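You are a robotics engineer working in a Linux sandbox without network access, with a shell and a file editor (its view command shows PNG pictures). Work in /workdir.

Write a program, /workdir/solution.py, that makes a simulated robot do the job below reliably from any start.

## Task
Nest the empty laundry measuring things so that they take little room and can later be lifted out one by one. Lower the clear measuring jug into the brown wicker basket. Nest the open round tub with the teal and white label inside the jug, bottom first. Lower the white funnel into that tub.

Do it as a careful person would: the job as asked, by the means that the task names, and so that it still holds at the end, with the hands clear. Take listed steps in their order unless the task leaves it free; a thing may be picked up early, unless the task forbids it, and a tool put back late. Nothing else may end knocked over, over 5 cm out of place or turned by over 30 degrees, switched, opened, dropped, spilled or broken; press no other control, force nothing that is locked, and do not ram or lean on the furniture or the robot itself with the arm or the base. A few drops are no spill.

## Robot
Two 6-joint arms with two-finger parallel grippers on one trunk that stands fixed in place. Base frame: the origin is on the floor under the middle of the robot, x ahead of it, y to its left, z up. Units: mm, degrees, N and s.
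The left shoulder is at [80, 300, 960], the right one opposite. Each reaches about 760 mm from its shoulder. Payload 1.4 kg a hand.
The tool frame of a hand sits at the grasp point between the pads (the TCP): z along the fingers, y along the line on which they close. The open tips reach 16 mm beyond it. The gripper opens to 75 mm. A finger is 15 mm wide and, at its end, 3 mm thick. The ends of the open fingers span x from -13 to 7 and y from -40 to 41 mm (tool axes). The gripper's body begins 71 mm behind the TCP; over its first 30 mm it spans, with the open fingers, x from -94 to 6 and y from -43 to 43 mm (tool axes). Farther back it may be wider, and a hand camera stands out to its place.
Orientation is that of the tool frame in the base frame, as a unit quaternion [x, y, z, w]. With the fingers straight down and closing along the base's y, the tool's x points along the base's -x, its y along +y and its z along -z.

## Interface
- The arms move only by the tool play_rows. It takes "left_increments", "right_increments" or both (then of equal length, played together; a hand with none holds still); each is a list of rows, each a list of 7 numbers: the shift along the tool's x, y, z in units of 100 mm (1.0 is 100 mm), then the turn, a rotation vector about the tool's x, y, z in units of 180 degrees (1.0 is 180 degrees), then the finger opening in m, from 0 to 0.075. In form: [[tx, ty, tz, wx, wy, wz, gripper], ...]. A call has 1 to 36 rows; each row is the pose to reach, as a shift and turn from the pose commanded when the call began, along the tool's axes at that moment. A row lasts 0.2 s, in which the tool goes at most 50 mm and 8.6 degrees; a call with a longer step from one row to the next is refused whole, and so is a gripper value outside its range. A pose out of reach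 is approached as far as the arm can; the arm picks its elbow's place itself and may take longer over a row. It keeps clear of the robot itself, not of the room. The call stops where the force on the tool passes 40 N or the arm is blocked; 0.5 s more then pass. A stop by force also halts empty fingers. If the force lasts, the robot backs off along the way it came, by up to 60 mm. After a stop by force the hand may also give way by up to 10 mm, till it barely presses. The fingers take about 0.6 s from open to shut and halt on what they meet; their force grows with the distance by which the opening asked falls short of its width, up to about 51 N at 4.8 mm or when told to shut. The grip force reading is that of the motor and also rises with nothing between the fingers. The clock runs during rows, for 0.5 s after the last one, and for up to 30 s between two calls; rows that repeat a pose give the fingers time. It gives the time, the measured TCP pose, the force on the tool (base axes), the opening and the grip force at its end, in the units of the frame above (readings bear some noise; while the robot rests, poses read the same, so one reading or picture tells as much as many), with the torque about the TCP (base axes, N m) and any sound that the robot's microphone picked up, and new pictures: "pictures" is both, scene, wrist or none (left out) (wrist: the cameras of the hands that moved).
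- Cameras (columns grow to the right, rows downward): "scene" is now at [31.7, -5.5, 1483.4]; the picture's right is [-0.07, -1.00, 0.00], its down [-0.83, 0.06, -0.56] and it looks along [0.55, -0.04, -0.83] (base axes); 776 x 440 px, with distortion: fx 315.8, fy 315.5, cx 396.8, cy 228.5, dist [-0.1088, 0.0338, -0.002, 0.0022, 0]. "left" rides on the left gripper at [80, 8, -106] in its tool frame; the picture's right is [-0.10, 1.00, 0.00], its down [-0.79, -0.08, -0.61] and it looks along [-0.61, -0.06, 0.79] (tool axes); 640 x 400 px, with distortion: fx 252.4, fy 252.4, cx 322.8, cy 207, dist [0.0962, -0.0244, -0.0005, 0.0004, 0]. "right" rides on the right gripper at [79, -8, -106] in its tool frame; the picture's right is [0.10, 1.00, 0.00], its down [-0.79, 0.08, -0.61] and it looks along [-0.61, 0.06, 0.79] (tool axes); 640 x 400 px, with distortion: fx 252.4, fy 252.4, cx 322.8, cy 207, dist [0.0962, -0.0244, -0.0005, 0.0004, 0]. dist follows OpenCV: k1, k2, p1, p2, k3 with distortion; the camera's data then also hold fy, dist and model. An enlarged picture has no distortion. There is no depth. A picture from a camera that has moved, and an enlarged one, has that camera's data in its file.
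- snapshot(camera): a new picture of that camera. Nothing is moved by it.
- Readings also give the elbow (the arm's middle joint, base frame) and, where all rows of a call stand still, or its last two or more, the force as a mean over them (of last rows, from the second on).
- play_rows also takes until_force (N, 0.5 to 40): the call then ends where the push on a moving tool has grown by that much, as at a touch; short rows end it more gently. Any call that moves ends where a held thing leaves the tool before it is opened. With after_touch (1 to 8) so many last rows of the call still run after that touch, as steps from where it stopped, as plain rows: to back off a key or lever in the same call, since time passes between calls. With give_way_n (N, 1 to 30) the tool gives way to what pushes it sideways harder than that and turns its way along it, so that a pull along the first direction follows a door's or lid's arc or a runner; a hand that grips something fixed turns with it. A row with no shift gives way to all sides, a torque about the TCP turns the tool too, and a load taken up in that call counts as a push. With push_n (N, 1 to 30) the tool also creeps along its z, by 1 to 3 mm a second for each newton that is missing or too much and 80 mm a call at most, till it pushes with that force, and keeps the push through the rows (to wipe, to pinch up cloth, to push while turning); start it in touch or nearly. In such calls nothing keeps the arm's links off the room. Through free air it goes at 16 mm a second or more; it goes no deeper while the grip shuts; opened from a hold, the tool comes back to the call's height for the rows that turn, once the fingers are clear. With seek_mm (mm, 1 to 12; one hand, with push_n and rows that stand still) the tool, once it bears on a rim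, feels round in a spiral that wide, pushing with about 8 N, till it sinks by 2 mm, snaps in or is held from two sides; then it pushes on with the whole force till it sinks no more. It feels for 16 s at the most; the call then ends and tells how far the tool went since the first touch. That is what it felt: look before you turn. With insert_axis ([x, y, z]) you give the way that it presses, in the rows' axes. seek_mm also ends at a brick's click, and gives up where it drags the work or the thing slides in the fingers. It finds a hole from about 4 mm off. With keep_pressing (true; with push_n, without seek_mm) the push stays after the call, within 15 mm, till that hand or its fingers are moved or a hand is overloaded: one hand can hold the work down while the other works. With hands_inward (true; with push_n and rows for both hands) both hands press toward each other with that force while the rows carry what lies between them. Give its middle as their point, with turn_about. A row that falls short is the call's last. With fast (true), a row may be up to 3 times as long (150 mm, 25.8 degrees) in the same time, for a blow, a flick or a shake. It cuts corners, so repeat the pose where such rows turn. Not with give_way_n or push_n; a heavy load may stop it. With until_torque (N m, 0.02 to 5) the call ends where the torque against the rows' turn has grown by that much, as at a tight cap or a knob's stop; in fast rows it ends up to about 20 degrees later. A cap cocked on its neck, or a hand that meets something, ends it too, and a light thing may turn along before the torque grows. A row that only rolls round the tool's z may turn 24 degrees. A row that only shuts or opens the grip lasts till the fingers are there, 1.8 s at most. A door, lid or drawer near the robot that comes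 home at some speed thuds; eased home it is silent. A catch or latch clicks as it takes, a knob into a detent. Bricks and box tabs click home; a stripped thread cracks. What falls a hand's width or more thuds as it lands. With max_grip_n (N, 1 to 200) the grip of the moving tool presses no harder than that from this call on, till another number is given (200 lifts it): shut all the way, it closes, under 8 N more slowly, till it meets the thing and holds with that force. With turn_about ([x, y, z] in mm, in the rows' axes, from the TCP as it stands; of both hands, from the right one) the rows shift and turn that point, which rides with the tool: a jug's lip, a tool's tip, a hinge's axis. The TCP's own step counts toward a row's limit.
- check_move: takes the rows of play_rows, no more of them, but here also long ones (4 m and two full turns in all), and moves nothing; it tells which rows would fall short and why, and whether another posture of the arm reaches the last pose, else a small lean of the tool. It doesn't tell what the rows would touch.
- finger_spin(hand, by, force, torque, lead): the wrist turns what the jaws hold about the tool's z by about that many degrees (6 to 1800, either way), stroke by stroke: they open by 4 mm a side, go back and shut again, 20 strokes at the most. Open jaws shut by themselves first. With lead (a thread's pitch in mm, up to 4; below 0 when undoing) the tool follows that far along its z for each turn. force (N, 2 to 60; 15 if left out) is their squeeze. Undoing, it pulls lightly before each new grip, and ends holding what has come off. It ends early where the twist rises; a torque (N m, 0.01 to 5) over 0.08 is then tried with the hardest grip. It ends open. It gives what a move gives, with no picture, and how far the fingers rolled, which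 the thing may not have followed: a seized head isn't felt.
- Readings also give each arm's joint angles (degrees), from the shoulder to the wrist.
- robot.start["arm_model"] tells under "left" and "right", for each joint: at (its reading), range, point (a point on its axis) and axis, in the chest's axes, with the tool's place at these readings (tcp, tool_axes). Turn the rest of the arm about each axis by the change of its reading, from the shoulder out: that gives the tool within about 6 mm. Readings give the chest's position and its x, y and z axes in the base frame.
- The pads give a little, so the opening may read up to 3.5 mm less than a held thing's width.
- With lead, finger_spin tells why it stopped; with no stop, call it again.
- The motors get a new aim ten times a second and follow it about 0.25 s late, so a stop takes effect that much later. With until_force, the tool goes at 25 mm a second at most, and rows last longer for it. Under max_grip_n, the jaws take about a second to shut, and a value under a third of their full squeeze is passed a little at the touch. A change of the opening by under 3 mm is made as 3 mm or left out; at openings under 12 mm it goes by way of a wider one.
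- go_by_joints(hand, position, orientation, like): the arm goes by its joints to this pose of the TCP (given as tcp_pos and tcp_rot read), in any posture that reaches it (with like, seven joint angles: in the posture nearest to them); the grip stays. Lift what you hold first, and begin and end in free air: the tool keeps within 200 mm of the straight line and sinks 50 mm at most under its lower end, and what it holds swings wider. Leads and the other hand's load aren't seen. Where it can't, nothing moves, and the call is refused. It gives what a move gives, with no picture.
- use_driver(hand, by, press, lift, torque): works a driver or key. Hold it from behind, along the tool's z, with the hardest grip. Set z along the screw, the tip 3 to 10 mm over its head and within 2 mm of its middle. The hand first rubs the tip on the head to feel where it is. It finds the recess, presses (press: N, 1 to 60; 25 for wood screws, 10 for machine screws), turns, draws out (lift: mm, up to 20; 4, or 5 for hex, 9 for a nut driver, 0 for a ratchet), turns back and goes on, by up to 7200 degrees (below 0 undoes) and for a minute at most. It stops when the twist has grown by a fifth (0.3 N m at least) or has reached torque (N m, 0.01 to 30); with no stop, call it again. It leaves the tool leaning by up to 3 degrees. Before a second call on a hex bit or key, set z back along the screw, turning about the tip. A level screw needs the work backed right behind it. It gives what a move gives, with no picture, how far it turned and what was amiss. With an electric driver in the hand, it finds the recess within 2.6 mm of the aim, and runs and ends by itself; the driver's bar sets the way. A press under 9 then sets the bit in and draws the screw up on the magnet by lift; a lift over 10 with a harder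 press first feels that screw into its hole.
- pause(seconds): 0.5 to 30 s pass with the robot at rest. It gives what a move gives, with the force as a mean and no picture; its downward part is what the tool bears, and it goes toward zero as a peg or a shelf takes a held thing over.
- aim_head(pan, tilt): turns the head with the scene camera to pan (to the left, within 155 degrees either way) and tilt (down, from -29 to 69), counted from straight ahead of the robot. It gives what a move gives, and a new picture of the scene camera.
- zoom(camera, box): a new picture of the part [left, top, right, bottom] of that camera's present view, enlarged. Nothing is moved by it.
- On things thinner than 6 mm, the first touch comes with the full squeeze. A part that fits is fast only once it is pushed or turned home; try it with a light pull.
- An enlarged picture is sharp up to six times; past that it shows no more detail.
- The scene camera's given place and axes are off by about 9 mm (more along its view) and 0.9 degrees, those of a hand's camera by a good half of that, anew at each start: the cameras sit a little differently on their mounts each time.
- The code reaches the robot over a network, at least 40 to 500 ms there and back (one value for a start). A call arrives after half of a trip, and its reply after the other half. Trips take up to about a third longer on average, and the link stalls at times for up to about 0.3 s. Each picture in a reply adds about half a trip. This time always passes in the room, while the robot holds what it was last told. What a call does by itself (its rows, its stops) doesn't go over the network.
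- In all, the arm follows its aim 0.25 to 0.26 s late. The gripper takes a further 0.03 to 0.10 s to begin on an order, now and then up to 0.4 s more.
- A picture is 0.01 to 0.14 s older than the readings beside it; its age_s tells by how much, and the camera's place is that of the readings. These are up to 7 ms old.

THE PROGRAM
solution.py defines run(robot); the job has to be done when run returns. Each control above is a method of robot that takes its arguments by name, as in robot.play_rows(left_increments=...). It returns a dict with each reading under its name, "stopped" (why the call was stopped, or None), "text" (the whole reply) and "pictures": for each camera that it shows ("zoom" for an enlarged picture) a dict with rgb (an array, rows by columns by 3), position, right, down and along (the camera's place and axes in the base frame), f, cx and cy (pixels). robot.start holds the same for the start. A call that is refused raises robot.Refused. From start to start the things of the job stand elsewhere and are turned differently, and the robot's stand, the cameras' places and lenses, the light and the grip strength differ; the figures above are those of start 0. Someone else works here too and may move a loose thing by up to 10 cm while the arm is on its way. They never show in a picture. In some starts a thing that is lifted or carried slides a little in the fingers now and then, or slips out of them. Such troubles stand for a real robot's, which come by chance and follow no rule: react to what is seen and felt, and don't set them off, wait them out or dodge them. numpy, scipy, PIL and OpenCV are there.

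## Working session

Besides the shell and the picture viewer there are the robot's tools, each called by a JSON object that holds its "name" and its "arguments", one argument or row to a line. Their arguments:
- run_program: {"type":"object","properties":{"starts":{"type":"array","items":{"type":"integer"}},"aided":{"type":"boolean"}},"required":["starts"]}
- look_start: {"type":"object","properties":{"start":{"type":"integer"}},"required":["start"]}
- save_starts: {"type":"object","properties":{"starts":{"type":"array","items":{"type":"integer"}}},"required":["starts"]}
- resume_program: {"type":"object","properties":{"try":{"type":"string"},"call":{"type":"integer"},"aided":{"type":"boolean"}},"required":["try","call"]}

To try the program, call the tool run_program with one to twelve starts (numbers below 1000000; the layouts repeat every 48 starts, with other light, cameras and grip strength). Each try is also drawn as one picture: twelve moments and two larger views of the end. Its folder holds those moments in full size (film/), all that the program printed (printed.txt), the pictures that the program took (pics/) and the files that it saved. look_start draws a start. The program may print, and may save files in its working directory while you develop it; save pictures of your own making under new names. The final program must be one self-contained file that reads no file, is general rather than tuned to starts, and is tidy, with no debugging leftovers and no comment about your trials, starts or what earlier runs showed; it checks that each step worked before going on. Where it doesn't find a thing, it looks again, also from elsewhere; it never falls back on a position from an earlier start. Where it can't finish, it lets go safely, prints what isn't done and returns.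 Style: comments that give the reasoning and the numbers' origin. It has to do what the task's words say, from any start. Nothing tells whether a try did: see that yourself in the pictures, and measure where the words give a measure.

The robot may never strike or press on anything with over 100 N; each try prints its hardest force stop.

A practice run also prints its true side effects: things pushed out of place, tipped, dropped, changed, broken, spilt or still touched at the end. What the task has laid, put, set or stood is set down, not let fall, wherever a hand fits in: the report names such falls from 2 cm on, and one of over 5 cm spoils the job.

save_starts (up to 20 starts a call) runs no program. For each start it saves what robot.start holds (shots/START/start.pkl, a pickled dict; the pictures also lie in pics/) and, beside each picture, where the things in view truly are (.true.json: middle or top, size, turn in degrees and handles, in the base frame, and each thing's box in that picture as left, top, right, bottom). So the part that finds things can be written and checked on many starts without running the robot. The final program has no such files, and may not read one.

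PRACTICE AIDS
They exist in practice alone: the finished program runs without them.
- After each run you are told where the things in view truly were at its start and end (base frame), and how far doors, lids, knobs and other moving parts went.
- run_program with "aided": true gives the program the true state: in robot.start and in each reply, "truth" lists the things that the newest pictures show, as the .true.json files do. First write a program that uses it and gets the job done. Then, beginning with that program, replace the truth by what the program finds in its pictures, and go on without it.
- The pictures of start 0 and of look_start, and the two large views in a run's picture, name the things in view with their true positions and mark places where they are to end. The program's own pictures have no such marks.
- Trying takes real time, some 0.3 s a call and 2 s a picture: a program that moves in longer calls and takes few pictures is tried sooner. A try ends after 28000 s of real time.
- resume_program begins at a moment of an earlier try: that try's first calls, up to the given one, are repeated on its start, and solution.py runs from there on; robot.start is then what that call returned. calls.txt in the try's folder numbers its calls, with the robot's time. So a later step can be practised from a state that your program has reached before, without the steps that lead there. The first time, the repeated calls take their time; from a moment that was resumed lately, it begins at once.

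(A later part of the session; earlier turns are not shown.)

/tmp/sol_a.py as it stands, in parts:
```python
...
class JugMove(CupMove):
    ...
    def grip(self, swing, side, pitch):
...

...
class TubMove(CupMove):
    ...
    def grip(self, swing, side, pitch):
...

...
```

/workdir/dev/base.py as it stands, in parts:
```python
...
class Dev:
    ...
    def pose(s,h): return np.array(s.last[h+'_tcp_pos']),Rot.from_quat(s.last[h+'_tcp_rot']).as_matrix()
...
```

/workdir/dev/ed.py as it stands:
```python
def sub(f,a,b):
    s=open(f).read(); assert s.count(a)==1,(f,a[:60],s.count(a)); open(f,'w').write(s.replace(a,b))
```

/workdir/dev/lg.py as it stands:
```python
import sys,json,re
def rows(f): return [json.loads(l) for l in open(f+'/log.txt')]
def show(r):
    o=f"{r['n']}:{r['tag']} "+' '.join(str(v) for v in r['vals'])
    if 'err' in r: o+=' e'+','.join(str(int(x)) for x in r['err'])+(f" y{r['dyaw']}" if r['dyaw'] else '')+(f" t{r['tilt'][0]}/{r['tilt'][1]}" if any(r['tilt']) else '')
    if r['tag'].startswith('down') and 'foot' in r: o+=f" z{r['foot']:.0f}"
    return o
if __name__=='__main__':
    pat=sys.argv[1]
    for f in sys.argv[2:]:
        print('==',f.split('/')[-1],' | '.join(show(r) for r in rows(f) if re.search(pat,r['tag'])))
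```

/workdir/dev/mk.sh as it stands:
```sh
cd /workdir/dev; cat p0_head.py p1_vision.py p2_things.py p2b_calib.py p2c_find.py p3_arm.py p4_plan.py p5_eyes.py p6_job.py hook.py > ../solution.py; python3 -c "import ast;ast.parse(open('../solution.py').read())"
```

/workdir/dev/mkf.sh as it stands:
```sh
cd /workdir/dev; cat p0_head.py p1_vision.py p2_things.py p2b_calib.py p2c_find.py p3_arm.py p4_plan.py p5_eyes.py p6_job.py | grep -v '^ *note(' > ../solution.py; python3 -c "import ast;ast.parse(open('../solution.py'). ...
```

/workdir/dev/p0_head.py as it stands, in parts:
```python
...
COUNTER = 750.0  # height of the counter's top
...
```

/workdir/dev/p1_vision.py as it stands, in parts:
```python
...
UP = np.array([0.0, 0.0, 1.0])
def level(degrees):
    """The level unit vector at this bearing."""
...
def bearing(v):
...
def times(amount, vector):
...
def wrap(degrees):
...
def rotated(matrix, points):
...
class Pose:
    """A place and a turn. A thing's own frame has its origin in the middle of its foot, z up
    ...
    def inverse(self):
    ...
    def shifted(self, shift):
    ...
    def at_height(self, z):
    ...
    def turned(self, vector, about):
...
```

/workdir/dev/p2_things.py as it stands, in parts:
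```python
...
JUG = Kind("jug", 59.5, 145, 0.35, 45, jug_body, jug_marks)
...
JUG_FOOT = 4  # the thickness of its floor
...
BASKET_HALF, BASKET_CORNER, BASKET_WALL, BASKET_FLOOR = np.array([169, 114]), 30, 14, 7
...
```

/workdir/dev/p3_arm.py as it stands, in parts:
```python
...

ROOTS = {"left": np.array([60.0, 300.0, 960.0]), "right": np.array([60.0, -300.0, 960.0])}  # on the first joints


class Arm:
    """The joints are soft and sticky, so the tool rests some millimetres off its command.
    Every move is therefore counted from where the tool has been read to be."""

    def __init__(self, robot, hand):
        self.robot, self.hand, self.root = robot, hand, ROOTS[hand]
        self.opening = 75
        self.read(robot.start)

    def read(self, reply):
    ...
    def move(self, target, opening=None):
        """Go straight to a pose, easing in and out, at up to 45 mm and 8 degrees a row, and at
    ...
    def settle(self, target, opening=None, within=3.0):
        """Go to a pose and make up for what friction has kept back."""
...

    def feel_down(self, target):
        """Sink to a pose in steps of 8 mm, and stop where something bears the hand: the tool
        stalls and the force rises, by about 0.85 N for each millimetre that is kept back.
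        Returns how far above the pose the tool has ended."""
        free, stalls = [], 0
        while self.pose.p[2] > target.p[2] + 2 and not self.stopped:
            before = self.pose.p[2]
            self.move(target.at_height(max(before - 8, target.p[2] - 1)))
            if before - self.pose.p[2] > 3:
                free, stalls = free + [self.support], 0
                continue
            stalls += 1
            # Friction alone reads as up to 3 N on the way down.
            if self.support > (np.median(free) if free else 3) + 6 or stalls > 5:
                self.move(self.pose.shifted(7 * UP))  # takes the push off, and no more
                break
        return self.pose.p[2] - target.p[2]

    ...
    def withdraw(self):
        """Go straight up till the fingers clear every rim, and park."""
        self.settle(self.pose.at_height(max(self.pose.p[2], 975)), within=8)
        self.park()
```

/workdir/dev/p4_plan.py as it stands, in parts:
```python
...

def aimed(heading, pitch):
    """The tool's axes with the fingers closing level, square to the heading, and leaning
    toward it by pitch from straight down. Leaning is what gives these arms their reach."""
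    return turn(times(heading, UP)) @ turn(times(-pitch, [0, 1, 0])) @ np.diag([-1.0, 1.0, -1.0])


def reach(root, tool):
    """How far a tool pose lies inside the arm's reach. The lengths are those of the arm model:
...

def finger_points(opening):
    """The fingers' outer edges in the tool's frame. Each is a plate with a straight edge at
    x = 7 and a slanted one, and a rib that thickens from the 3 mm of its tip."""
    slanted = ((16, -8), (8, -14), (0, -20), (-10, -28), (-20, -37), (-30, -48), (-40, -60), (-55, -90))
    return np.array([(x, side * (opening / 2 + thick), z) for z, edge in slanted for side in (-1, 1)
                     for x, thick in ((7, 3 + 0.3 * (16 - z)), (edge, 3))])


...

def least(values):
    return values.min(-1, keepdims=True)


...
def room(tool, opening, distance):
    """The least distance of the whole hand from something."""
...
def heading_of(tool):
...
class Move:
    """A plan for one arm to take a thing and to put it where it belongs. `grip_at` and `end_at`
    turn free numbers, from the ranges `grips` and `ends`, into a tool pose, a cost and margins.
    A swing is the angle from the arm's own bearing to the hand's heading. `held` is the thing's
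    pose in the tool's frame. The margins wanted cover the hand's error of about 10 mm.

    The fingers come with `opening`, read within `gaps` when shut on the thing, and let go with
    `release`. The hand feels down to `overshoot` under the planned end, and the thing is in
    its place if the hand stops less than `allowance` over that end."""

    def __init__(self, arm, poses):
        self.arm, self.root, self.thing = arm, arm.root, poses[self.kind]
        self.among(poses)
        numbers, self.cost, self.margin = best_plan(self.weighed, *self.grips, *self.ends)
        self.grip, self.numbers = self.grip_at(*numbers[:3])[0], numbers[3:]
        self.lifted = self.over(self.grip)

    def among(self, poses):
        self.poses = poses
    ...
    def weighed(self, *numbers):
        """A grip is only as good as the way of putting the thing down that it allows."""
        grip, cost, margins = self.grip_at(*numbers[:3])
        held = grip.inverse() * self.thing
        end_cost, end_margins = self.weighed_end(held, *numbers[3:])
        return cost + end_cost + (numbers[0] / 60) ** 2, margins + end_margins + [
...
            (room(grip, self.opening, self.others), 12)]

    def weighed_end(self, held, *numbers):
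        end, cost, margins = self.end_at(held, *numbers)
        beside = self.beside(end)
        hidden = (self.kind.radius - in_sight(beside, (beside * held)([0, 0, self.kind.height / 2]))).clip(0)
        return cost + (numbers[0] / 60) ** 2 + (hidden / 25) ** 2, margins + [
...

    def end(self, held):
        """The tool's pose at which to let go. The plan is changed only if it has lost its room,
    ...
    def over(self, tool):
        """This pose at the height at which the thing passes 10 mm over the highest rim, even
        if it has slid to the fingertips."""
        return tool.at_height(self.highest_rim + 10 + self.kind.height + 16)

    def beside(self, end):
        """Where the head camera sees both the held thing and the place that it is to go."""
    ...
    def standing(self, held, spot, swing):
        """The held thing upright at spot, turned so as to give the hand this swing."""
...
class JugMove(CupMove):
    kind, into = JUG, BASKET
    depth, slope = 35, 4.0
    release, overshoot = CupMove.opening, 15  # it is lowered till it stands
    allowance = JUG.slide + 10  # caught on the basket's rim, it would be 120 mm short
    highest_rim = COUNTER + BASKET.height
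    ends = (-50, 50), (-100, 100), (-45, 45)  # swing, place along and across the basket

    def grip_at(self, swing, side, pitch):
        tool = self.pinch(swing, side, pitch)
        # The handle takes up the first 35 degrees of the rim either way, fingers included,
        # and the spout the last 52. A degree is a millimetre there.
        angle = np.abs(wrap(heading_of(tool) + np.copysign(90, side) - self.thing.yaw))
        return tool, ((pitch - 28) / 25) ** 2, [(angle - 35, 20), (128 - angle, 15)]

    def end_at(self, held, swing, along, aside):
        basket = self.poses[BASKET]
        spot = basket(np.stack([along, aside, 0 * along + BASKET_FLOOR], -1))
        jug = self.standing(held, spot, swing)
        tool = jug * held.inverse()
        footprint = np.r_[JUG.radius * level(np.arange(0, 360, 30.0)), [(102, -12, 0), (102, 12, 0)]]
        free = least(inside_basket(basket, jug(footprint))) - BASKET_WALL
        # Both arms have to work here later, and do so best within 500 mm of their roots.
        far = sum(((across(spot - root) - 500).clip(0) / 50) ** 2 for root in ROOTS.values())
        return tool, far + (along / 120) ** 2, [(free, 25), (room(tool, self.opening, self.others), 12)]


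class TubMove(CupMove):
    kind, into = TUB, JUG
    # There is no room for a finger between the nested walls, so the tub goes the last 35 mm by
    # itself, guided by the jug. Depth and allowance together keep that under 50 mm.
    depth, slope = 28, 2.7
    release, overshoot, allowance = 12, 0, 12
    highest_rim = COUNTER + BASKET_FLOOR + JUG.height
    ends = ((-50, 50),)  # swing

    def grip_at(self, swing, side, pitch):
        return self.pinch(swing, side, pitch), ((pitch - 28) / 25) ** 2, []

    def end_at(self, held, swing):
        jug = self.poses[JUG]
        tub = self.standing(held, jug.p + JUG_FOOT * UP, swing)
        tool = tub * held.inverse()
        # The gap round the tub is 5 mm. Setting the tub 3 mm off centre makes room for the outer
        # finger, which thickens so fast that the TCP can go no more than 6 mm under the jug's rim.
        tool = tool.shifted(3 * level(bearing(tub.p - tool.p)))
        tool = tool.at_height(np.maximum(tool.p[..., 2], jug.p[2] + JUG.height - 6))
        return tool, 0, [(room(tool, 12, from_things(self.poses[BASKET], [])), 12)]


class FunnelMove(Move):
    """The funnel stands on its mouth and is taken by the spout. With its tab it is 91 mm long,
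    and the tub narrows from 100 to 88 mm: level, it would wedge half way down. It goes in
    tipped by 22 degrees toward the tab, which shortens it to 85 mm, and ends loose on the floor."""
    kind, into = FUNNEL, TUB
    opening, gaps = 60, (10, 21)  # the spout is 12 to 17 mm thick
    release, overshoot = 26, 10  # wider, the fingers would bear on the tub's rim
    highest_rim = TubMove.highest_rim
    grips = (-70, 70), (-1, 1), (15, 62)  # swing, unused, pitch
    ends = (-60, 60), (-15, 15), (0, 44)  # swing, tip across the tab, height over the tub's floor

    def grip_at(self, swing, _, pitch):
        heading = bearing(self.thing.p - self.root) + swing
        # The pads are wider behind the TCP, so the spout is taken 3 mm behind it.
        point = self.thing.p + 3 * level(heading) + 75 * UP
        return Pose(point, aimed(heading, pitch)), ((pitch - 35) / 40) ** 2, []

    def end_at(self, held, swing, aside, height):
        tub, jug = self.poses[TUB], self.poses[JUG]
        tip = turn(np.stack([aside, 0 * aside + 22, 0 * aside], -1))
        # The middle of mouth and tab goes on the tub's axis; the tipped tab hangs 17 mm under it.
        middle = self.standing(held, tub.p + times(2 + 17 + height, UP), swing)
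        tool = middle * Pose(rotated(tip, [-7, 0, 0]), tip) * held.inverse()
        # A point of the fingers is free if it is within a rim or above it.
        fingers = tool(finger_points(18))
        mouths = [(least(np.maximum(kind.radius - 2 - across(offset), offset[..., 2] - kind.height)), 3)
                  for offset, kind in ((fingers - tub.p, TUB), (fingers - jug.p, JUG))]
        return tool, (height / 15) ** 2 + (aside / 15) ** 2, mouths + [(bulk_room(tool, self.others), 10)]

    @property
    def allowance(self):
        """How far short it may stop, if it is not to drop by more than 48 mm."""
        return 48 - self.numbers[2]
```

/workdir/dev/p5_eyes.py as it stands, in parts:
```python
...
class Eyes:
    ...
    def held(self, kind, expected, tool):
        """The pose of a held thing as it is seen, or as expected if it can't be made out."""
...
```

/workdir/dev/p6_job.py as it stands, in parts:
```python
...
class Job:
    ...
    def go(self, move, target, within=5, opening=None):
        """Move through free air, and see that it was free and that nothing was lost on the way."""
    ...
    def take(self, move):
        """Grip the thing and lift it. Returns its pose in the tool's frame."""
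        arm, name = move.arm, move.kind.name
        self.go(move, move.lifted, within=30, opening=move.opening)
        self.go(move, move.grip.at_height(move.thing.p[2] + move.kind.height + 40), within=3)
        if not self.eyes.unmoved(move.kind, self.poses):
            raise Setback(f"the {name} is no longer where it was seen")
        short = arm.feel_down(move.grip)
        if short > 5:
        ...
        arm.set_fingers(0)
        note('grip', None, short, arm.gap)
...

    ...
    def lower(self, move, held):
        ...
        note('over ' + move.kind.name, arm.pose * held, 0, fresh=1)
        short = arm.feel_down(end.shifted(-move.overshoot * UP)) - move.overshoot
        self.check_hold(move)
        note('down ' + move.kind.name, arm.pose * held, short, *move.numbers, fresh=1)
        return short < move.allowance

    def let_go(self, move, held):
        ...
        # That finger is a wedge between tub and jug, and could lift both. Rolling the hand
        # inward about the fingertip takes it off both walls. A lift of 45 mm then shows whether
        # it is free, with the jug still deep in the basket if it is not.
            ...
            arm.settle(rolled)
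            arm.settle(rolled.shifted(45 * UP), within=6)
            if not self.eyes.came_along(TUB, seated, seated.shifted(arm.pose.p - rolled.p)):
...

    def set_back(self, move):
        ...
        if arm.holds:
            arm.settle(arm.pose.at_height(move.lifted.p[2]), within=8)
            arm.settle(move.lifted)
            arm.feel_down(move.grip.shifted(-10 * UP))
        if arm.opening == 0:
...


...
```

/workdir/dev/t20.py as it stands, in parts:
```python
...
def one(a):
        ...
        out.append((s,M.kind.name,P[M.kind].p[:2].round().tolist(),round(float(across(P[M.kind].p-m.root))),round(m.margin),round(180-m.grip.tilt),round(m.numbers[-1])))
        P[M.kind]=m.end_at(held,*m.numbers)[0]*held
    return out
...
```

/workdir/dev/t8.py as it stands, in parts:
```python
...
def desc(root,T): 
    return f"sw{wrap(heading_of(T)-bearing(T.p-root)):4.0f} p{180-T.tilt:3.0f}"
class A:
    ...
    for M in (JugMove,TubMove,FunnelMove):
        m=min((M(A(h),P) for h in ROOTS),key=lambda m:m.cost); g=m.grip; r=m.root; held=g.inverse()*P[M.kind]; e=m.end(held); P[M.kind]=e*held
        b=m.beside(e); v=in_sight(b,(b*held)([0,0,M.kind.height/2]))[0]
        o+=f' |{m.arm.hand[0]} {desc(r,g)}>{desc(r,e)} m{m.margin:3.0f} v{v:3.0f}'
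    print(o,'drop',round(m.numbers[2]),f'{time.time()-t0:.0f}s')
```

```bash
cd /workdir/dev; python3 - <<'E'
from ed import sub
A='p3_arm.py'; P='p4_plan.py'; J='p6_job.py'
sub(A,'''    def feel_down(self, target):
        """Sink to a pose in steps of 8 mm, and stop where something bears the hand: the tool
        stalls and the force rises, by about 0.85 N for each millimetre that is kept back.
        Returns how far above the pose the tool has ended."""
        free, stalls = [], 0
        while self.pose.p[2] > target.p[2] + 2 and not self.stopped:
            before = self.pose.p[2]
            self.move(target.at_height(max(before - 8, target.p[2] - 1)))
''','''    def feel_down(self, target, overshoot=0, leaning=EMPTY_HANDED):
        """Sink to a pose, and overshoot below it, in steps of 8 mm. Stop where something bears
        the hand: the tool stalls and the force rises, by about 0.85 N for each millimetre that
        is kept back. Returns how far above the pose the tool has ended."""
        bottom, free, stalls = target.p[2] - overshoot, [], 0
        while self.pose.p[2] > bottom + 2 and not self.stopped:
            before = self.pose.p[2]
            self.move(raised(self.root, target, max(before - 8, bottom - 1), leaning))
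''')
sub(A,"self.settle(self.pose.at_height(max(self.pose.p[2], 975)), within=8)","self.settle(raised(self.root, self.pose, max(self.pose.p[2], 975)), within=8)")
# move the hand's geometry in front of the Arm class
s=open(P).read(); i=s.index('def aimed('); j=s.index('def least(')
block=s[i:j]; s=s[:i]+s[j:]; open(P,'w').write(s)
k=block.index('def finger_points')
block=block[:k]+'''def raised(root, tool, z, leaning=EMPTY_HANDED):
    """A tool pose moved straight up to a height. Reach shrinks with height, so where it must
    the hand leans farther outward; a degree gains it about 4 mm."""
    most, pivot = leaning
    high = tool.at_height(z)
    angle = ((np.minimum(reach(root, tool), 25) - reach(root, high)) / 4).clip(0, most)
    return high.turned(times(angle, level(bearing(tool.p - root) - 90)), high.p - pivot * UP).at_height(z)


'''+block[k:]
sub(A,'''# on the first joints


class Arm:''','''# on the first joints
EMPTY_HANDED = 15, 0  # a leaning: by how many degrees at most, and about a point how far under the TCP


'''+block+'class Arm:')
sub(P,'''    its place if the hand stops less than `allowance` over that end."""''','''    its place if the hand stops less than `allowance` over that end. While it is high up, the
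    thing may be tipped about its foot by `leaning`, for the sake of reach."""''')
sub(P,'''        end_cost, end_margins = self.weighed_end(held, *numbers[3:])
        return cost + end_cost + (numbers[0] / 60) ** 2, margins + end_margins + [
            (reach(self.root, grip), 25), (reach(self.root, self.over(grip)), 25),
            (room(grip, self.opening, self.others), 12)]
''','''        end_cost, end_margins = self.weighed_end(held, *numbers[3:])
        lifted = self.over(grip)
        cost = cost + end_cost + (numbers[0] / 60) ** 2 + ((lifted.tilt - grip.tilt) / 25) ** 2
        return cost, margins + end_margins + [
            (reach(self.root, grip), 25), (reach(self.root, lifted), 20), (room(grip, self.opening, self.others), 12)]
''')
sub(P,'''        return cost + (numbers[0] / 60) ** 2 + (hidden / 25) ** 2, margins + [
            (reach(self.root, tool), 25) for tool in (end, self.over(end), beside)]
''','''        cost = cost + (numbers[0] / 60) ** 2 + (hidden / 25) ** 2 + ((beside.tilt - end.tilt) / 25) ** 2
        return cost, margins + [
            (reach(self.root, end), 25), (reach(self.root, self.over(end)), 20), (reach(self.root, beside), 20)]
''')
sub(P,"return tool.at_height(self.highest_rim + 10 + self.kind.height + 16)","return raised(self.root, tool, self.highest_rim + 10 + self.kind.height + 16, self.leaning)")
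sub(P,'''    depth, slope = 35, 4.0
''','''    depth, slope = 35, 4.0
    leaning = 12, 115
''')
sub(P,'''    release, overshoot, allowance = 12, 0, 12
''','''    release, overshoot, allowance = 12, 0, 12
    leaning = 0, 0  # it must go in straight
''')
sub(P,'''    highest_rim = TubMove.highest_rim
    grips = (-70, 70), (-1, 1), (15, 62)''','''    leaning = 15, 75
    highest_rim = TubMove.highest_rim
    grips = (-70, 70), (-1, 1), (12, 64)''')
sub(J,"self.go(move, move.grip.at_height(move.thing.p[2] + move.kind.height + 40), within=3)","self.go(move, raised(arm.root, move.grip, move.thing.p[2] + move.kind.height + 40), within=3)")
sub(J,"short = arm.feel_down(end.shifted(-move.overshoot * UP)) - move.overshoot","short = arm.feel_down(end, move.overshoot, move.leaning)")
sub(J,'''            arm.settle(arm.pose.at_height(move.lifted.p[2]), within=8)
            arm.settle(move.lifted)
            arm.feel_down(move.grip.shifted(-10 * UP))''','''            arm.settle(move.over(arm.pose), within=8)
            arm.settle(move.lifted)
            arm.feel_down(move.grip, 10, move.leaning)''')
sub('t8.py',"m{m.margin:3.0f} v{v:3.0f}","l{g.tilt-m.lifted.tilt:.0f},{e.tilt-b.tilt:.0f} m{m.margin:3.0f}")
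sub('t8.py','f"sw{wrap(heading_of(T)-bearing(T.p-root)):4.0f} p{180-T.tilt:3.0f}"','f"{wrap(heading_of(T)-bearing(T.p-root)):.0f}/{180-T.tilt:.0f}"')
E
python3 t8.py; rm scenes.pkl; sed -i 's/(15,pm)/(12,pm)/' t27.py; python3 t27.py "(70,64),"
```

```text
 0 |r -17/30>29/30 l0,10 m 18 |l -6/34>2/34 l0,0 m 20 |r 64/61>47/42 l6,0 m  3 drop 8 2s
 1 |r -43/31>-20/31 l0,4 m 13 |l 2/37>-2/37 l0,0 m 20 |r 67/58>14/37 l1,0 m  3 drop 2 2s
 2 |r -5/32>16/32 l0,6 m 14 |l -7/32>-0/32 l0,0 m 20 |r 27/53>-0/31 l0,2 m  3 drop 2 2s
 3 |r 50/60>19/60 l8,8 m  9 |l -7/34>1/34 l0,0 m 20 |r 1/64>46/47 l0,9 m  3 drop 13 2s
 4 |r -3/32>13/32 l0,11 m 21 |l 4/45>4/45 l0,0 m 19 |r -28/56>-9/39 l0,6 m  3 drop 6 2s
 5 |r 54/35>8/35 l2,5 m 19 |l -7/37>4/37 l0,0 m 20 |r -67/57>4/41 l0,0 m  3 drop 8 2s
 6 |r 57/35>-0/35 l4,5 m 19 |l -7/28>-6/28 l0,0 m 40 |r -49/56>0/39 l0,0 m  3 drop 7 1s
 7 |r -8/36>5/36 l5,5 m 19 |l -6/38>4/38 l0,0 m 20 |r -11/54>-5/36 l0,2 m  3 drop 3 1s
 8 |r -49/48>48/48 l0,8 m 14 |l -6/36>3/36 l0,0 m 20 |r 28/57>2/35 l0,5 m  3 drop 0 1s
 9 |r -16/35>21/35 l0,11 m 20 |l -6/45>8/45 l0,0 m 20 |r 52/64>28/43 l0,1 m  3 drop 0 1s
10 |r -14/32>27/32 l0,10 m 21 |l -7/36>3/36 l0,0 m 20 |r -9/22>23/44 l15,0 m  3 drop 19 1s
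11 |r 32/35>16/35 l0,11 m 11 |l -6/30>-3/30 l0,0 m 20 |r 67/64>14/41 l0,7 m  5 drop 0 1s
12 |r -1/34>4/34 l0,5 m 22 |l 6/40>-6/40 l0,0 m 20 |r 32/56>3/33 l0,4 m  3 drop 0 2s
13 |r -53/39>21/39 l2,11 m 11 |l 11/52>-24/52 l0,0 m 12 |r 56/64>19/41 l0,7 m  6 drop 0 1s
14 |r -43/30>33/30 l0,10 m 20 |l -7/28>-6/28 l0,0 m 24 |r -14/55>-4/36 l0,0 m  3 drop 3 2s
16 |r -1/35>-1/35 l0,7 m 19 |l -7/28>-6/28 l0,0 m 30 |r 14/54>-3/36 l0,6 m  3 drop 3 1s
17 |r -18/34>25/34 l2,11 m 22 |l 4/44>2/44 l0,0 m 20 |r 30/57>3/35 l0,7 m  3 drop 0 2s
18 |r 11/58>19/58 l0,11 m  9 |l -5/53>26/53 l0,0 m 12 |r 14/61>-18/50 l0,10 m  3 drop 25 2s
19 |r 15/35>10/35 l0,12 m 11 |l -6/41>6/41 l0,0 m 20 |r -59/57>-9/40 l5,8 m  3 drop 8 2s
22 |r 53/36>-7/36 l0,9 m 19 |l -6/31>-2/31 l0,0 m 20 |r -18/55>-6/38 l0,7 m  3 drop 5 2s
23 |r 14/33>-4/33 l0,5 m 15 |l -6/36>4/36 l0,0 m 20 |r 70/62>40/41 l5,0 m  3 drop 3 2s
24 |r -9/29>28/29 l0,10 m 21 |l -7/28>-6/28 l0,0 m 20 |r -28/54>-2/36 l0,1 m  3 drop 3 2s
25 |r 47/33>-9/33 l0,6 m 19 |l -4/30>-6/30 l0,0 m 20 |r -42/12>29/34 l13,0 m  3 drop 15 2s
26 |r -56/31>-9/31 l0,12 m 11 |l 8/46>-5/46 l0,0 m 17 |r 53/64>10/41 l0,8 m  5 drop 0 1s
27 |r 7/39>18/39 l0,11 m 11 |l -7/28>-6/28 l0,0 m 29 |r 32/56>-2/37 l0,12 m  3 drop 4 1s
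28 |r 19/34>14/34 l5,11 m 20 |l -4/45>8/45 l0,0 m 19 |r 43/64>22/43 l0,1 m  4 drop 0 2s
29 |r -8/31>18/31 l0,11 m 24 |l -7/31>-2/31 l0,0 m 20 |r 25/14>19/36 l14,0 m  3 drop 17 1s
70 64 drop>30,38,42: [np.int64(20), np.int64(5), np.int64(5)] margin<0 0
 mean drop by tab angle (cols 0-45-90-135-180) and distance (rows <520,<600,>600): [[3, 4, 14, 24], [5, 4, 9, 25], [30, 24, 29, 25]]
```

```bash
cd /workdir/dev; sh mk.sh
```

```text
(no output)
```

{"name": "run_program", "arguments": {
  "starts": [195,210,211,202,217,221,219,215],
  "aided": true
}}

```text
start 195: the program ran to its end; ended at 251 s after 189 calls; force stops 0; side effects: none; picture: runs/035_start195/film.png
truly, at the start (base frame, mm): measuring jug middle [597.0, -131.0, 822.0], turned 92.0 degrees; wicker basket middle [550.0, 200.0, 815.0], turned -90.0 degrees; empty stain powder tub middle [454.0, 466.0, 813.0], turned -92.0 degrees; funnel middle [488.0, -382.0, 792.0], turned 29.0 degrees
truly, at the end (base frame, mm): measuring jug middle [555.0, 124.0, 830.0], turned 45.0 degrees; wicker basket middle [550.0, 200.0, 815.0], turned -90.0 degrees; empty stain powder tub middle [546.0, 113.0, 825.0], turned -98.0 degrees; funnel middle [558.0, 110.0, 821.0], turned -18.0 degrees
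truly, parts that move: work light rocker turns from -7 (shut) to 7 (open) degrees: 7 at the start, 7 to 7 on the way, 7 at the end; top left built-in cupboard drawer slides from 0 (shut) to 353 (open) mm: 0 at the start, 0 to 0 on the way, 0 at the end; top right built-in cupboard drawer slides from 0 (shut) to 353 (open) mm: 0 at the start, 0 to 0 on the way, 0 at the end

start 210: the program ran to its end; ended at 324 s after 231 calls; force stops 0; side effects: none; picture: runs/035_start210/film.png
truly, at the start (base frame, mm): measuring jug middle [590.0, -187.0, 822.0], turned -17.0 degrees; wicker basket middle [635.0, 130.0, 815.0], turned -93.0 degrees; empty stain powder tub middle [577.0, 437.0, 813.0], turned 173.0 degrees; funnel middle [569.0, -471.0, 792.0], turned -54.0 degrees
truly, at the end (base frame, mm): measuring jug middle [645.0, 48.0, 830.0], turned -10.0 degrees; wicker basket middle [635.0, 130.0, 815.0], turned -93.0 degrees; empty stain powder tub middle [631.0, 50.0, 825.0], turned 150.0 degrees; funnel middle [635.0, 39.0, 820.0], turned -75.0 degrees
truly, parts that move: lower floor light rocker turns from -7 (shut) to 7 (open) degrees: 7 at the start, 7 to 7 on the way, 7 at the end; work light rocker turns from -7 (shut) to 7 (open) degrees: 7 at the start, 7 to 7 on the way, 7 at the end; top left built-in cupboard drawer slides from 0 (shut) to 353 (open) mm: 0 at the start, 0 to 0 on the way, 0 at the end; top right built-in cupboard drawer slides from 0 (shut) to 353 (open) mm: 0 at the start, 0 to 0 on the way, 0 at the end

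start 211: the program ran to its end; ended at 321 s after 184 calls; force stops 0; side effects: none; picture: runs/035_start211/film.png
truly, at the start (base frame, mm): measuring jug middle [535.0, -208.0, 822.0], turned 24.0 degrees; wicker basket middle [550.0, 100.0, 815.0], turned -90.0 degrees; empty stain powder tub middle [496.0, 377.0, 813.0], turned 134.0 degrees; funnel middle [621.0, -405.0, 792.0], turned -115.0 degrees; top left built-in cupboard drawer middle [609.0, 413.0, 556.0], slid to 0.0 (shut 0.0, open 353.0)
truly, at the end (base frame, mm): measuring jug middle [556.0, 66.0, 830.0], turned 35.0 degrees; wicker basket middle [550.0, 100.0, 815.0], turned -90.0 degrees; empty stain powder tub middle [545.0, 58.0, 825.0], turned 106.0 degrees; funnel middle [557.0, 54.0, 821.0], turned -31.0 degrees
truly, parts that move: top left built-in cupboard drawer slides from 0 (shut) to 353 (open) mm: 0 at the start, 0 to 0 on the way, 0 at the end; work light rocker turns from -7 (shut) to 7 (open) degrees: 7 at the start, 7 to 7 on the way, 7 at the end; lower floor light rocker turns from -7 (shut) to 7 (open) degrees: 7 at the start, 7 to 7 on the way, 7 at the end

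start 202: the program ran to its end; ended at 288 s after 203 calls; force stops 0; side effects: none; picture: runs/035_start202/film.png
truly, at the start (base frame, mm): measuring jug middle [508.0, -282.0, 822.0], turned 165.0 degrees; wicker basket middle [500.0, 50.0, 815.0], turned -90.0 degrees; empty stain powder tub middle [476.0, 365.0, 813.0], turned -118.0 degrees; funnel middle [551.0, -526.0, 792.0], turned 143.0 degrees; top left built-in cupboard drawer middle [559.0, 363.0, 556.0], slid to 0.0 (shut 0.0, open 353.0)
truly, at the end (base frame, mm): measuring jug middle [484.0, 2.0, 830.0], turned -123.0 degrees; wicker basket middle [500.0, 50.0, 815.0], turned -90.0 degrees; empty stain powder tub middle [492.0, 15.0, 825.0], turned -178.0 degrees; funnel middle [485.0, 6.0, 820.0], turned -133.0 degrees
truly, parts that move: top left built-in cupboard drawer slides from 0 (shut) to 353 (open) mm: 0 at the start, 0 to 0 on the way, 0 at the end; work light rocker turns from -7 (shut) to 7 (open) degrees: 7 at the start, 7 to 7 on the way, 7 at the end; top right built-in cupboard drawer slides from 0 (shut) to 353 (open) mm: 0 at the start, 0 to 0 on the way, 0 at the end
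Looking again: the tub has slipped out of the fingers.

start 217: the program ran to its end; ended at 308 s after 183 calls; force stops 0; side effects: none; picture: runs/035_start217/film.png
truly, at the start (base frame, mm): measuring jug middle [359.0, -227.0, 822.0], turned -88.0 degrees; wicker basket middle [433.0, 123.0, 815.0], turned 96.0 degrees; empty stain powder tub middle [522.0, 404.0, 813.0], turned -1.0 degrees; funnel middle [503.0, -483.0, 792.0], turned 104.0 degrees; top left built-in cupboard drawer middle [509.0, 413.0, 556.0], slid to 0.0 (shut 0.0, open 353.0)
truly, at the end (base frame, mm): measuring jug middle [424.0, 84.0, 830.0], turned -115.0 degrees; wicker basket middle [433.0, 123.0, 815.0], turned 96.0 degrees; empty stain powder tub middle [429.0, 97.0, 825.0], turned -44.0 degrees; funnel middle [424.0, 86.0, 821.0], turned -114.0 degrees
truly, parts that move: top left built-in cupboard drawer slides from 0 (shut) to 353 (open) mm: 0 at the start, 0 to 0 on the way, 0 at the end; work light rocker turns from -7 (shut) to 7 (open) degrees: 7 at the start, 7 to 7 on the way, 7 at the end; top right built-in cupboard drawer slides from 0 (shut) to 353 (open) mm: 0 at the start, 0 to 0 on the way, 0 at the end

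start 221: the program ran to its end; ended at 235 s after 184 calls; force stops 0; side effects: none; picture: runs/035_start221/film.png
truly, at the start (base frame, mm): measuring jug middle [496.0, -238.0, 822.0], turned 175.0 degrees; wicker basket middle [486.0, 77.0, 815.0], turned -96.0 degrees; empty stain powder tub middle [425.0, 430.0, 813.0], turned -42.0 degrees; funnel middle [540.0, -458.0, 792.0], turned -164.0 degrees; top left built-in cupboard drawer middle [559.0, 413.0, 556.0], slid to 0.0 (shut 0.0, open 353.0)
truly, at the end (base frame, mm): measuring jug middle [459.0, 32.0, 830.0], turned -128.0 degrees; wicker basket middle [486.0, 77.0, 815.0], turned -96.0 degrees; empty stain powder tub middle [469.0, 43.0, 825.0], turned -87.0 degrees; funnel middle [463.0, 33.0, 820.0], turned -111.0 degrees
truly, parts that move: top left built-in cupboard drawer slides from 0 (shut) to 353 (open) mm: 0 at the start, 0 to 0 on the way, 0 at the end; work light rocker turns from -7 (shut) to 7 (open) degrees: 7 at the start, 7 to 7 on the way, 7 at the end; top right built-in cupboard drawer slides from 0 (shut) to 353 (open) mm: 0 at the start, 0 to 0 on the way, 0 at the end

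start 219: the program ran to its end; ended at 264 s after 197 calls; force stops 0; side effects: none; picture: runs/035_start219/film.png
truly, at the start (base frame, mm): measuring jug middle [509.0, -131.0, 822.0], turned 16.0 degrees; wicker basket middle [478.0, 181.0, 815.0], turned -83.0 degrees; empty stain powder tub middle [429.0, 486.0, 813.0], turned -156.0 degrees; funnel middle [495.0, -443.0, 792.0], turned -5.0 degrees; top left built-in cupboard drawer middle [559.0, 463.0, 556.0], slid to 0.0 (shut 0.0, open 353.0)
truly, at the end (base frame, mm): measuring jug middle [481.0, 115.0, 830.0], turned 53.0 degrees; wicker basket middle [478.0, 181.0, 815.0], turned -83.0 degrees; empty stain powder tub middle [474.0, 103.0, 825.0], turned 152.0 degrees; funnel middle [484.0, 108.0, 820.0], turned 20.0 degrees
truly, parts that move: top left built-in cupboard drawer slides from 0 (shut) to 353 (open) mm: 0 at the start, 0 to 0 on the way, 0 at the end; work light rocker turns from -7 (shut) to 7 (open) degrees: 7 at the start, 7 to 7 on the way, 7 at the end; top right built-in cupboard drawer slides from 0 (shut) to 353 (open) mm: 0 at the start, 0 to 0 on the way, 0 at the end
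Looking again: the jug is no longer where it was seen.

start 215: the program ran to its end; ended at 376 s after 200 calls; force stops 0; side effects: none; picture: runs/035_start215/film.png
truly, at the start (base frame, mm): measuring jug middle [484.0, -279.0, 822.0], turned 28.0 degrees; wicker basket middle [500.0, 50.0, 815.0], turned -90.0 degrees; empty stain powder tub middle [506.0, 316.0, 813.0], turned 54.0 degrees; funnel middle [576.0, -480.0, 792.0], turned 95.0 degrees; top left built-in cupboard drawer middle [559.0, 363.0, 556.0], slid to 0.0 (shut 0.0, open 353.0)
truly, at the end (base frame, mm): measuring jug middle [499.0, 28.0, 830.0], turned 36.0 degrees; wicker basket middle [500.0, 50.0, 815.0], turned -90.0 degrees; empty stain powder tub middle [486.0, 19.0, 825.0], turned 29.0 degrees; funnel middle [486.0, 33.0, 821.0], turned 107.0 degrees
truly, parts that move: top left built-in cupboard drawer slides from 0 (shut) to 353 (open) mm: 0 at the start, 0 to 0 on the way, 0 at the end; work light rocker turns from -7 (shut) to 7 (open) degrees: 7 at the start, 7 to 7 on the way, 7 at the end; top right built-in cupboard drawer slides from 0 (shut) to 353 (open) mm: 0 at the start, 0 to 0 on the way, 0 at the end
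Looking again: the jug is no longer where it was seen.
```

```bash
cd /workdir/dev; cp ../solution.py good_035.py; python3 an.py ../runs/035_*; python3 lg.py 'down jug|held funnel|over funnel|down funnel|AGAIN' ../runs/035_* | sed 's/ -\?[0-9]*\.[0-9][0-9]//g'; python3 lg.py 'plan|grip|tub|SETB|AGAIN' ../runs/035_start210 | cut -c1-1300;  python3 lg.py 'plan|grip|counter tub|SETB|AGAIN' ../runs/035_start202 | cut -c1-700; grep -A3 -B3 'left the tool' ../runs/035_start202/moves.txt
```

```text
035_start195 15:down jug 21.8 13.84 -84.53 29.78 e-14,-10,13 y11 t0/8 z752
035_start202 22:STOP stopped in row 8 (left hand): the held thing left th | 22:SETBACK the tub has slipped out of the fingers
035_start210 15:down jug 10.5 13.12 -81.66 27.19 e-21,-1,-2 y9 t1/13 z748 | 26:down tub 12.3 -16.35 e-1,2,-3 t1/6 z787 | 33:down tub 9.3 14.86 e5,-2,-4 t1/2 z789
035_start215 12:SETBACK the jug is no longer where it was seen
035_start219 12:SETBACK the jug is no longer where it was seen
along here n8 0.26..0.65; along there n8 0.76..0.82; basket true n36 0.97..0.99; counter funnel true n27 0.66..0.82; counter jug true n10 0.46..0.75; counter tub true n19 0.71..0.85; down funnel fall n8 0..44; down funnel short n8 -8.67..-0.52; down jug fall n8 -9..0; down jug short n8 1.6..21.8; down tub fall n9 25..35; down tub short n9 -0.1..12.3; gap cup n14 4.4..7.5; gap funnel n11 10.1..17; held funnel n8 0.56..0.76; held funnel err n8 1.4..3.7; held tub n11 0.64..0.9; held tub err n11 2.2..7.2; hole False n8 0.24..0.41; hole True n8 0.72..0.84; loose funnel false n8 0.09..0.25; nested jug false n16 0.11..0.38; nested jug true n20 0.29..0.73; nested tub false n20 0.13..0.47; nested tub true n16 0.76..0.89; over funnel err n8 0..4; over jug err n8 2.2..17.7; over tub err n9 1..6.4; unmoved basket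 true n8 0.99..1; unmoved funnel true n8 0.85..0.95; unmoved jug moved n2 -0.03..-0.02; unmoved jug true n17 0.89..1; unmoved tub true n17 0.92..1.02
== 035_start195 15:down jug 21.8 e-14,-10,13 y11 t0/8 z752 | 36:held funnel e0,-2,0 y4 t23/22 | 38:over funnel 0.0 e-2,-1,2 y3 t23/22 | 39:down funnel 7.1 e0,-3,1 y3 t23/23 z785
== 035_start202 15:down jug 6.4 e-4,-5,5 y1 t0/2 z756 | 42:held funnel e1,-2,-3 t22/21 | 44:over funnel 0.0 e1,-3,-3 t23/22 | 45:down funnel -0.6 e0,-4,-4 t23/22 z792
== 035_start210 15:down jug 10.5 e-21,-1,-2 y9 t1/13 z748 | 26:AGAIN 0.0 | 42:held funnel e1,-1,-1 t23/23 | 44:over funnel 0.0 e-1,-1,-1 t25/25 | 45:down funnel -24.0 44.0 e-1,-3,-4 t22/21 z808
== 035_start211 15:down jug 5.8 e-8,-4,-1 y3 t1/6 z754 | 35:held funnel e1,-2,-1 y2 t18/18 | 37:over funnel 0.0 e0,0,-1 y2 t18/17 | 38:down funnel -6.1 e0,-2,-1 y2 t22/22 z769
== 035_start215 23:down jug 1.6 e-1,-4,-3 y3 t1/4 z755 | 43:held funnel e0,-1,-1 y1 t23/23 | 45:over funnel 0.0 e0,-2,0 y1 t23/23 | 46:down funnel e0,1,-2 y1 t23/24 z764
== 035_start217 15:down jug 4.3 e-1,-6,2 y-1 t1/4 z754 | 35:held funnel e0,-3,-1 y-1 t25/23 | 37:over funnel 0.0 e0,-4,1 t26/25 | 38:down funnel 22.5 e1,-5,0 t22/21 z775
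== 035_start219 23:down jug 3.5 e-1,5,0 y-2 t1/2 z757 | 43:held funnel e0,-1,-2 y-1 t12/11 | 45:over funnel 0.0 e-1,0,-1 y-1 t12/11 | 46:down funnel e0,-3,-1 y-1 t22/22 z765
== 035_start221 15:down jug 3.0 e-2,-1,-1 t0/3 z756 | 35:held funnel e0,-1,-2 y-1 t23/22 | 37:over funnel 0.0 e0,-1,-1 y-1 t22/21 | 38:down funnel e0,-2,-3 y-2 t23/22 z787
== 035_start210 6:nested tub 0.14 e132,-190,11 | 9:counter tub 0.72 e0,-1,-1 | 11:plan right 58.28 8.57 13.12 -81.66 27.19 | 12:grip -0.25 10.1 | 17:nested tub 0.32 e56,-381,11 | 20:counter tub 0.72 e0,-1,-1 | 21:plan left 60.04 -0.48 -10.36 | 22:unmoved tub 0.96 e0,-1,-1 | 22:grip -0.4 11.0 | 23:expected tub 0.0 e-9,4,4 t1/3 | 23:held tub 0.85 e4,0,-2 t3/3 | 25:over tub 0.0 e5,-4,-2 t1/1 | 26:down tub 12.3 -16.35 e-1,2,-3 t1/6 z787 | 26:AGAIN 0.0 | 28:nested tub 0.29 e36,-391,-175 t0/8 | 29:expected tub 0.0 e-4,5,-2 t0/8 | 29:held tub 0.84 e3,0,-3 t8/8 | 30:expected tub 0.0 e2,2,-3 t0/1 | 30:held tub 0.87 e6,0,-4 t1/1 | 32:over tub 0.0 e4,-2,-2 t2/2 | 33:down tub 9.3 14.86 e5,-2,-4 t1/2 z789 | 34:free tub 13.8 e9,-12,6 t1/3 | 35:along tub 0.77 0.26 | 37:nested tub 0.81 e1,-2,-1 | 40:plan right 53.4 2.83 -24.0 2.99 44.0 | 41:grip -0.2 16.1 | 43:unmoved tub 0.94 e1,-2,-1 | 47:nested tub 0.76 e1,-1,-1
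== 035_start202 9:counter tub 0.84 e-1,0,-1 | 11:plan right 32.34 23.64 22.39 -35.62 16.67 | 12:grip 0.04 5.8 | 20:counter tub 0.84 e-1,0,-1 | 21:plan left 35.55 19.87 8.17 | 22:grip -3.79 5.3 | 22:SETBACK the tub has slipped out of the fingers | 27:counter tub 0.85 e-1,0,-1 | 28:plan left 35.56 19.88 8.12 | 29:grip 0.1 5.4 | 40:plan right 20.82 3.21 20.69 -2.53 27.64 | 41:grip -3.3 16.8
123.4 l 2 [472.4 414.5 855.1] Fz 2.5 gap 44.5 None
124.5 l 2 [470.5 414.6 848.4] Fz 2.4 gap 44.5 None
126.2 l 2 [471.9 413.5 848.8] Fz 1.5 gap 5.3 None
128.4 l 14 [469.  415.6 954.2] Fz -1.9 gap 0.0 stopped in row 8 (left hand): the held thing left the tool; the commanded pose is now the measured one
129.8 l 2 [469.  415.5 953.9] Fz 0.4 gap 44.2 None
130.9 l 2 [468.5 414.5 967.5] Fz -2.3 gap 44.2 None
134.0 l 12 [168.2 423.  962.7] Fz 1.2 gap 20.2 None
```

```bash
cd /workdir/dev; python3 lg.py 'along' ../runs/03[3-5]_* | awk '{print substr($2,10),$5,$6}' | tr '\n' ';'; echo; grep -n "" ../runs/035_start210/moves.txt | awk '$2=="l"' | tail -12
```

```text
106 0.77 0.34;123 0.8 0.48;124 0.77 0.23;147  ;53 0.73 0.44;54 0.68 0.38;59 0.87 0.48;71 0.82 0.45;96 0.82 0.51;193 0.75 0.35;194 0.69 0.35;196 0.72 0.34;199 0.8 0.51;200 0.71 0.34;201 0.8 0.32;204 0.75 0.41;206 0.78 0.51;208 0.84 0.46;209 0.76 0.32;210 0.63 0.26;211 0.82 0.32;195 0.8 0.31;202 0.82 0.65;210 0.77 0.26;211 0.82 0.36;215 0.78 0.45;217 0.78 0.58;219 0.8 0.6;221 0.76 0.49;
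131:230.7 l 2 [642.3  98.5 905.5] Fz 1.0 gap 7.6 None
132:231.8 l 2 [642.2  98.7 904.6] Fz 3.4 gap 7.6 None
133:232.9 l 2 [641.8  98.8 905.3] Fz -2.9 gap 7.6 None
134:234.3 l 2 [640.5  94.1 906. ] Fz -3.3 gap 13.8 None
135:235.4 l 2 [640.5  94.2 905.8] Fz -2.8 gap 13.8 None
136:237.1 l 4 [645.8  88.7 923.7] Fz -0.5 gap 13.8 None
137:238.2 l 2 [642.1  90.6 906.4] Fz 1.7 gap 13.8 None
138:239.3 l 2 [641.8  91.3 905.7] Fz 2.2 gap 13.8 None
139:240.6 l 3 [634.5  95.1 923.1] Fz -4.8 gap 13.8 None
140:241.7 l 2 [642.7  91.3 952.5] Fz -1.8 gap 13.8 None
141:243.1 l 2 [641.7  92.5 977.4] Fz -5.5 gap 13.8 None
142:248.0 l 21 [165.2 422.7 960.3] Fz 0.4 gap 19.8 None
```

```bash
cd /workdir/dev; python3 - <<'E'
from ed import sub
A='p3_arm.py'; P='p4_plan.py'; J='p6_job.py'
sub(P,'''    `release`. The hand feels down to `overshoot` under the planned end, and the thing is in
    its place if the hand stops less than `allowance` over that end. While it is high up, the
    thing may be tipped about its foot by `leaning`, for the sake of reach."""
''','''    `release`. While it is high up, the thing may be tipped about its foot by `leaning`, for the
    sake of reach. The hand feels down to `overshoot` under the planned end, and lets go only
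    if the thing's foot is then within `allowance` of the height `rest` at which it will stay."""
    allowance = 47  # nothing is to fall by 50 mm, and heights are known to 3 mm
''')
sub(P,'''    allowance = JUG.slide + 10  # caught on the basket's rim, it would be 120 mm short
''','''    rest = COUNTER + BASKET_FLOOR
    allowance = JUG.slide + 10  # it stands even if it has slid unseen; the basket's rim is 120 mm higher
''')
sub(P,'''    # There is no room for a finger between the nested walls, so the tub goes the last 35 mm by
    # itself, guided by the jug. Depth and allowance together keep that under 50 mm.
    depth, slope = 28, 2.7
    release, overshoot, allowance = 12, 0, 12
''','''    # There is no room for a finger between the nested walls, so the tub goes the last 30 mm by
    # itself, guided by the jug. A deeper pinch would make that more.
    depth, slope = 28, 2.7
    release, overshoot = 12, 0
    rest = JugMove.rest + JUG_FOOT
''')
sub(P,"highest_rim = COUNTER + BASKET_FLOOR + JUG.height","highest_rim = JugMove.rest + JUG.height")
sub(P,'''    leaning = 15, 75
''','''    leaning = 15, 75
    rest = TubMove.rest + 2 + 20  # the tub's floor, and how far the tipped tab hangs under the mouth's middle
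''')
sub(P,'''        # The middle of mouth and tab goes on the tub's axis; the tipped tab hangs 17 mm under it.
        middle = self.standing(held, tub.p + times(2 + 17 + height, UP), swing)
        tool = middle * Pose(rotated(tip, [-7, 0, 0]), tip) * held.inverse()
''','''        # Set back by 7 mm, mouth and tab together are centred in the tub.
        upright = self.standing(held, tub.at_height(self.rest + height).p, swing)
        tool = upright * Pose([-7, 0, 0], np.eye(3)) * Pose(0 * UP, tip) * held.inverse()
''')
sub(P,'''

    @property
    def allowance(self):
        """How far short it may stop, if it is not to drop by more than 48 mm."""
        return 48 - self.numbers[2]
''','\n')
sub(P,"(0, 44)  # swing, tip across","(0, 42)  # swing, tip across")
sub(J,'''        short = arm.feel_down(end, move.overshoot, move.leaning)
''','''        short = arm.feel_down(end, move.overshoot, move.leaning)
''')
sub(J,"        return short < move.allowance\n","        return (arm.pose * held).p[2] - move.rest < move.allowance\n")
sub(J,"        short = arm.feel_down(end, move.overshoot, move.leaning)\n","        arm.feel_down(end, move.overshoot, move.leaning)\n")
sub(J,"arm.pose * held, short, *move.numbers","arm.pose * held, arm.pose.p[2] - end.p[2], *move.numbers, (arm.pose * held).p[2] - move.rest")
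sub(J,"A lift of 45 mm","A lift of 55 mm")
sub(J,"rolled.shifted(45 * UP)","rolled.shifted(55 * UP)")
E
sed -i 's/tool = upright \* Pose(\[-7, 0, 0\], np.eye(3)) \* Pose(0 \* UP, tip) \* held.inverse()/tool = upright * Pose([-7, 0, 0], tip) * held.inverse()/' p4_plan.py; python3 t8.py | sed -n '1,4p;18p'; tail -30 p4_plan.py
```

```text
 0 |r -17/30>29/30 l0,10 m 18 |l -6/34>2/34 l0,0 m 20 |r 65/64>44/42 l6,0 m  3 drop 20 1s
 1 |r -43/31>-20/31 l0,4 m 13 |l 2/37>-2/37 l0,0 m 20 |r 70/60>17/38 l2,0 m  3 drop 19 1s
 2 |r -5/32>16/32 l0,6 m 14 |l -7/32>-0/32 l0,0 m 20 |r 31/58>15/36 l0,0 m  3 drop 10 1s
 3 |r 50/60>19/60 l8,8 m  9 |l -7/34>1/34 l0,0 m 20 |r 62/64>-11/43 l0,12 m  3 drop 29 1s
18 |r 11/58>19/58 l0,11 m  9 |l -5/53>26/53 l0,0 m 12 |r 12/64>-21/48 l0,11 m  2 drop 40 1s
class FunnelMove(Move):
    """The funnel stands on its mouth and is taken by the spout. With its tab it is 91 mm long,
    and the tub narrows from 100 to 88 mm: level, it would wedge half way down. It goes in
    tipped by 22 degrees toward the tab, which shortens it to 85 mm, and ends loose on the floor."""
    kind, into = FUNNEL, TUB
    opening, gaps = 60, (10, 21)  # the spout is 12 to 17 mm thick
    release, overshoot = 26, 10  # wider, the fingers would bear on the tub's rim
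    leaning = 15, 75
    rest = TubMove.rest + 2 + 20  # the tub's floor, and how far the tipped tab hangs under the mouth's middle
    highest_rim = TubMove.highest_rim
    grips = (-70, 70), (-1, 1), (12, 64)  # swing, unused, pitch
    ends = (-60, 60), (-15, 15), (0, 42)  # swing, tip across the tab, height over the tub's floor

    def grip_at(self, swing, _, pitch):
        heading = bearing(self.thing.p - self.root) + swing
        # The pads are wider behind the TCP, so the spout is taken 3 mm behind it.
        point = self.thing.p + 3 * level(heading) + 75 * UP
        return Pose(point, aimed(heading, pitch)), ((pitch - 35) / 40) ** 2, []

    def end_at(self, held, swing, aside, height):
        tub, jug = self.poses[TUB], self.poses[JUG]
        tip = turn(np.stack([aside, 0 * aside + 22, 0 * aside], -1))
        # Set back by 7 mm, mouth and tab together are centred in the tub.
        upright = self.standing(held, tub.at_height(self.rest + height).p, swing)
        tool = upright * Pose([-7, 0, 0], tip) * held.inverse()
        # A point of the fingers is free if it is within a rim or above it.
        fingers = tool(finger_points(18))
        mouths = [(least(np.maximum(kind.radius - 2 - across(offset), offset[..., 2] - kind.height)), 3)
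                  for offset, kind in ((fingers - tub.p, TUB), (fingers - jug.p, JUG))]
        return tool, (height / 15) ** 2 + (aside / 15) ** 2, mouths + [(bulk_room(tool, self.others), 10)]
```

```bash
cd /workdir/dev; sed -i 's/P\[M.kind\]=e\*held/P[M.kind]=(e*held).at_height(M.rest)/' t8.py; sed -i 's/P\[M.kind\]=m.end_at(held,\*m.numbers)\[0\]\*held/P[M.kind]=(m.end_at(held,*m.numbers)[0]*held).at_height(M.rest)/' t20.py; python3 t8.py | awk '{printf "%s:%s ", $1, $(NF-1)}'; python3 t27.py "(70,64),"
```

```text
0:2 1:8 2:2 3:26 4:6 5:6 6:5 7:3 8:2 9:2 10:28 11:5 12:2 13:7 14:4 16:4 17:3 18:32 19:12 22:6 23:14 24:3 25:22 26:6 27:5 28:2 29:23 70 64 drop>30,38,42: [np.int64(18), np.int64(5), np.int64(0)] margin<0 0
 mean drop by tab angle (cols 0-45-90-135-180) and distance (rows <520,<600,>600): [[3, 4, 13, 21], [5, 4, 8, 23], [29, 22, 28, 25]]
```

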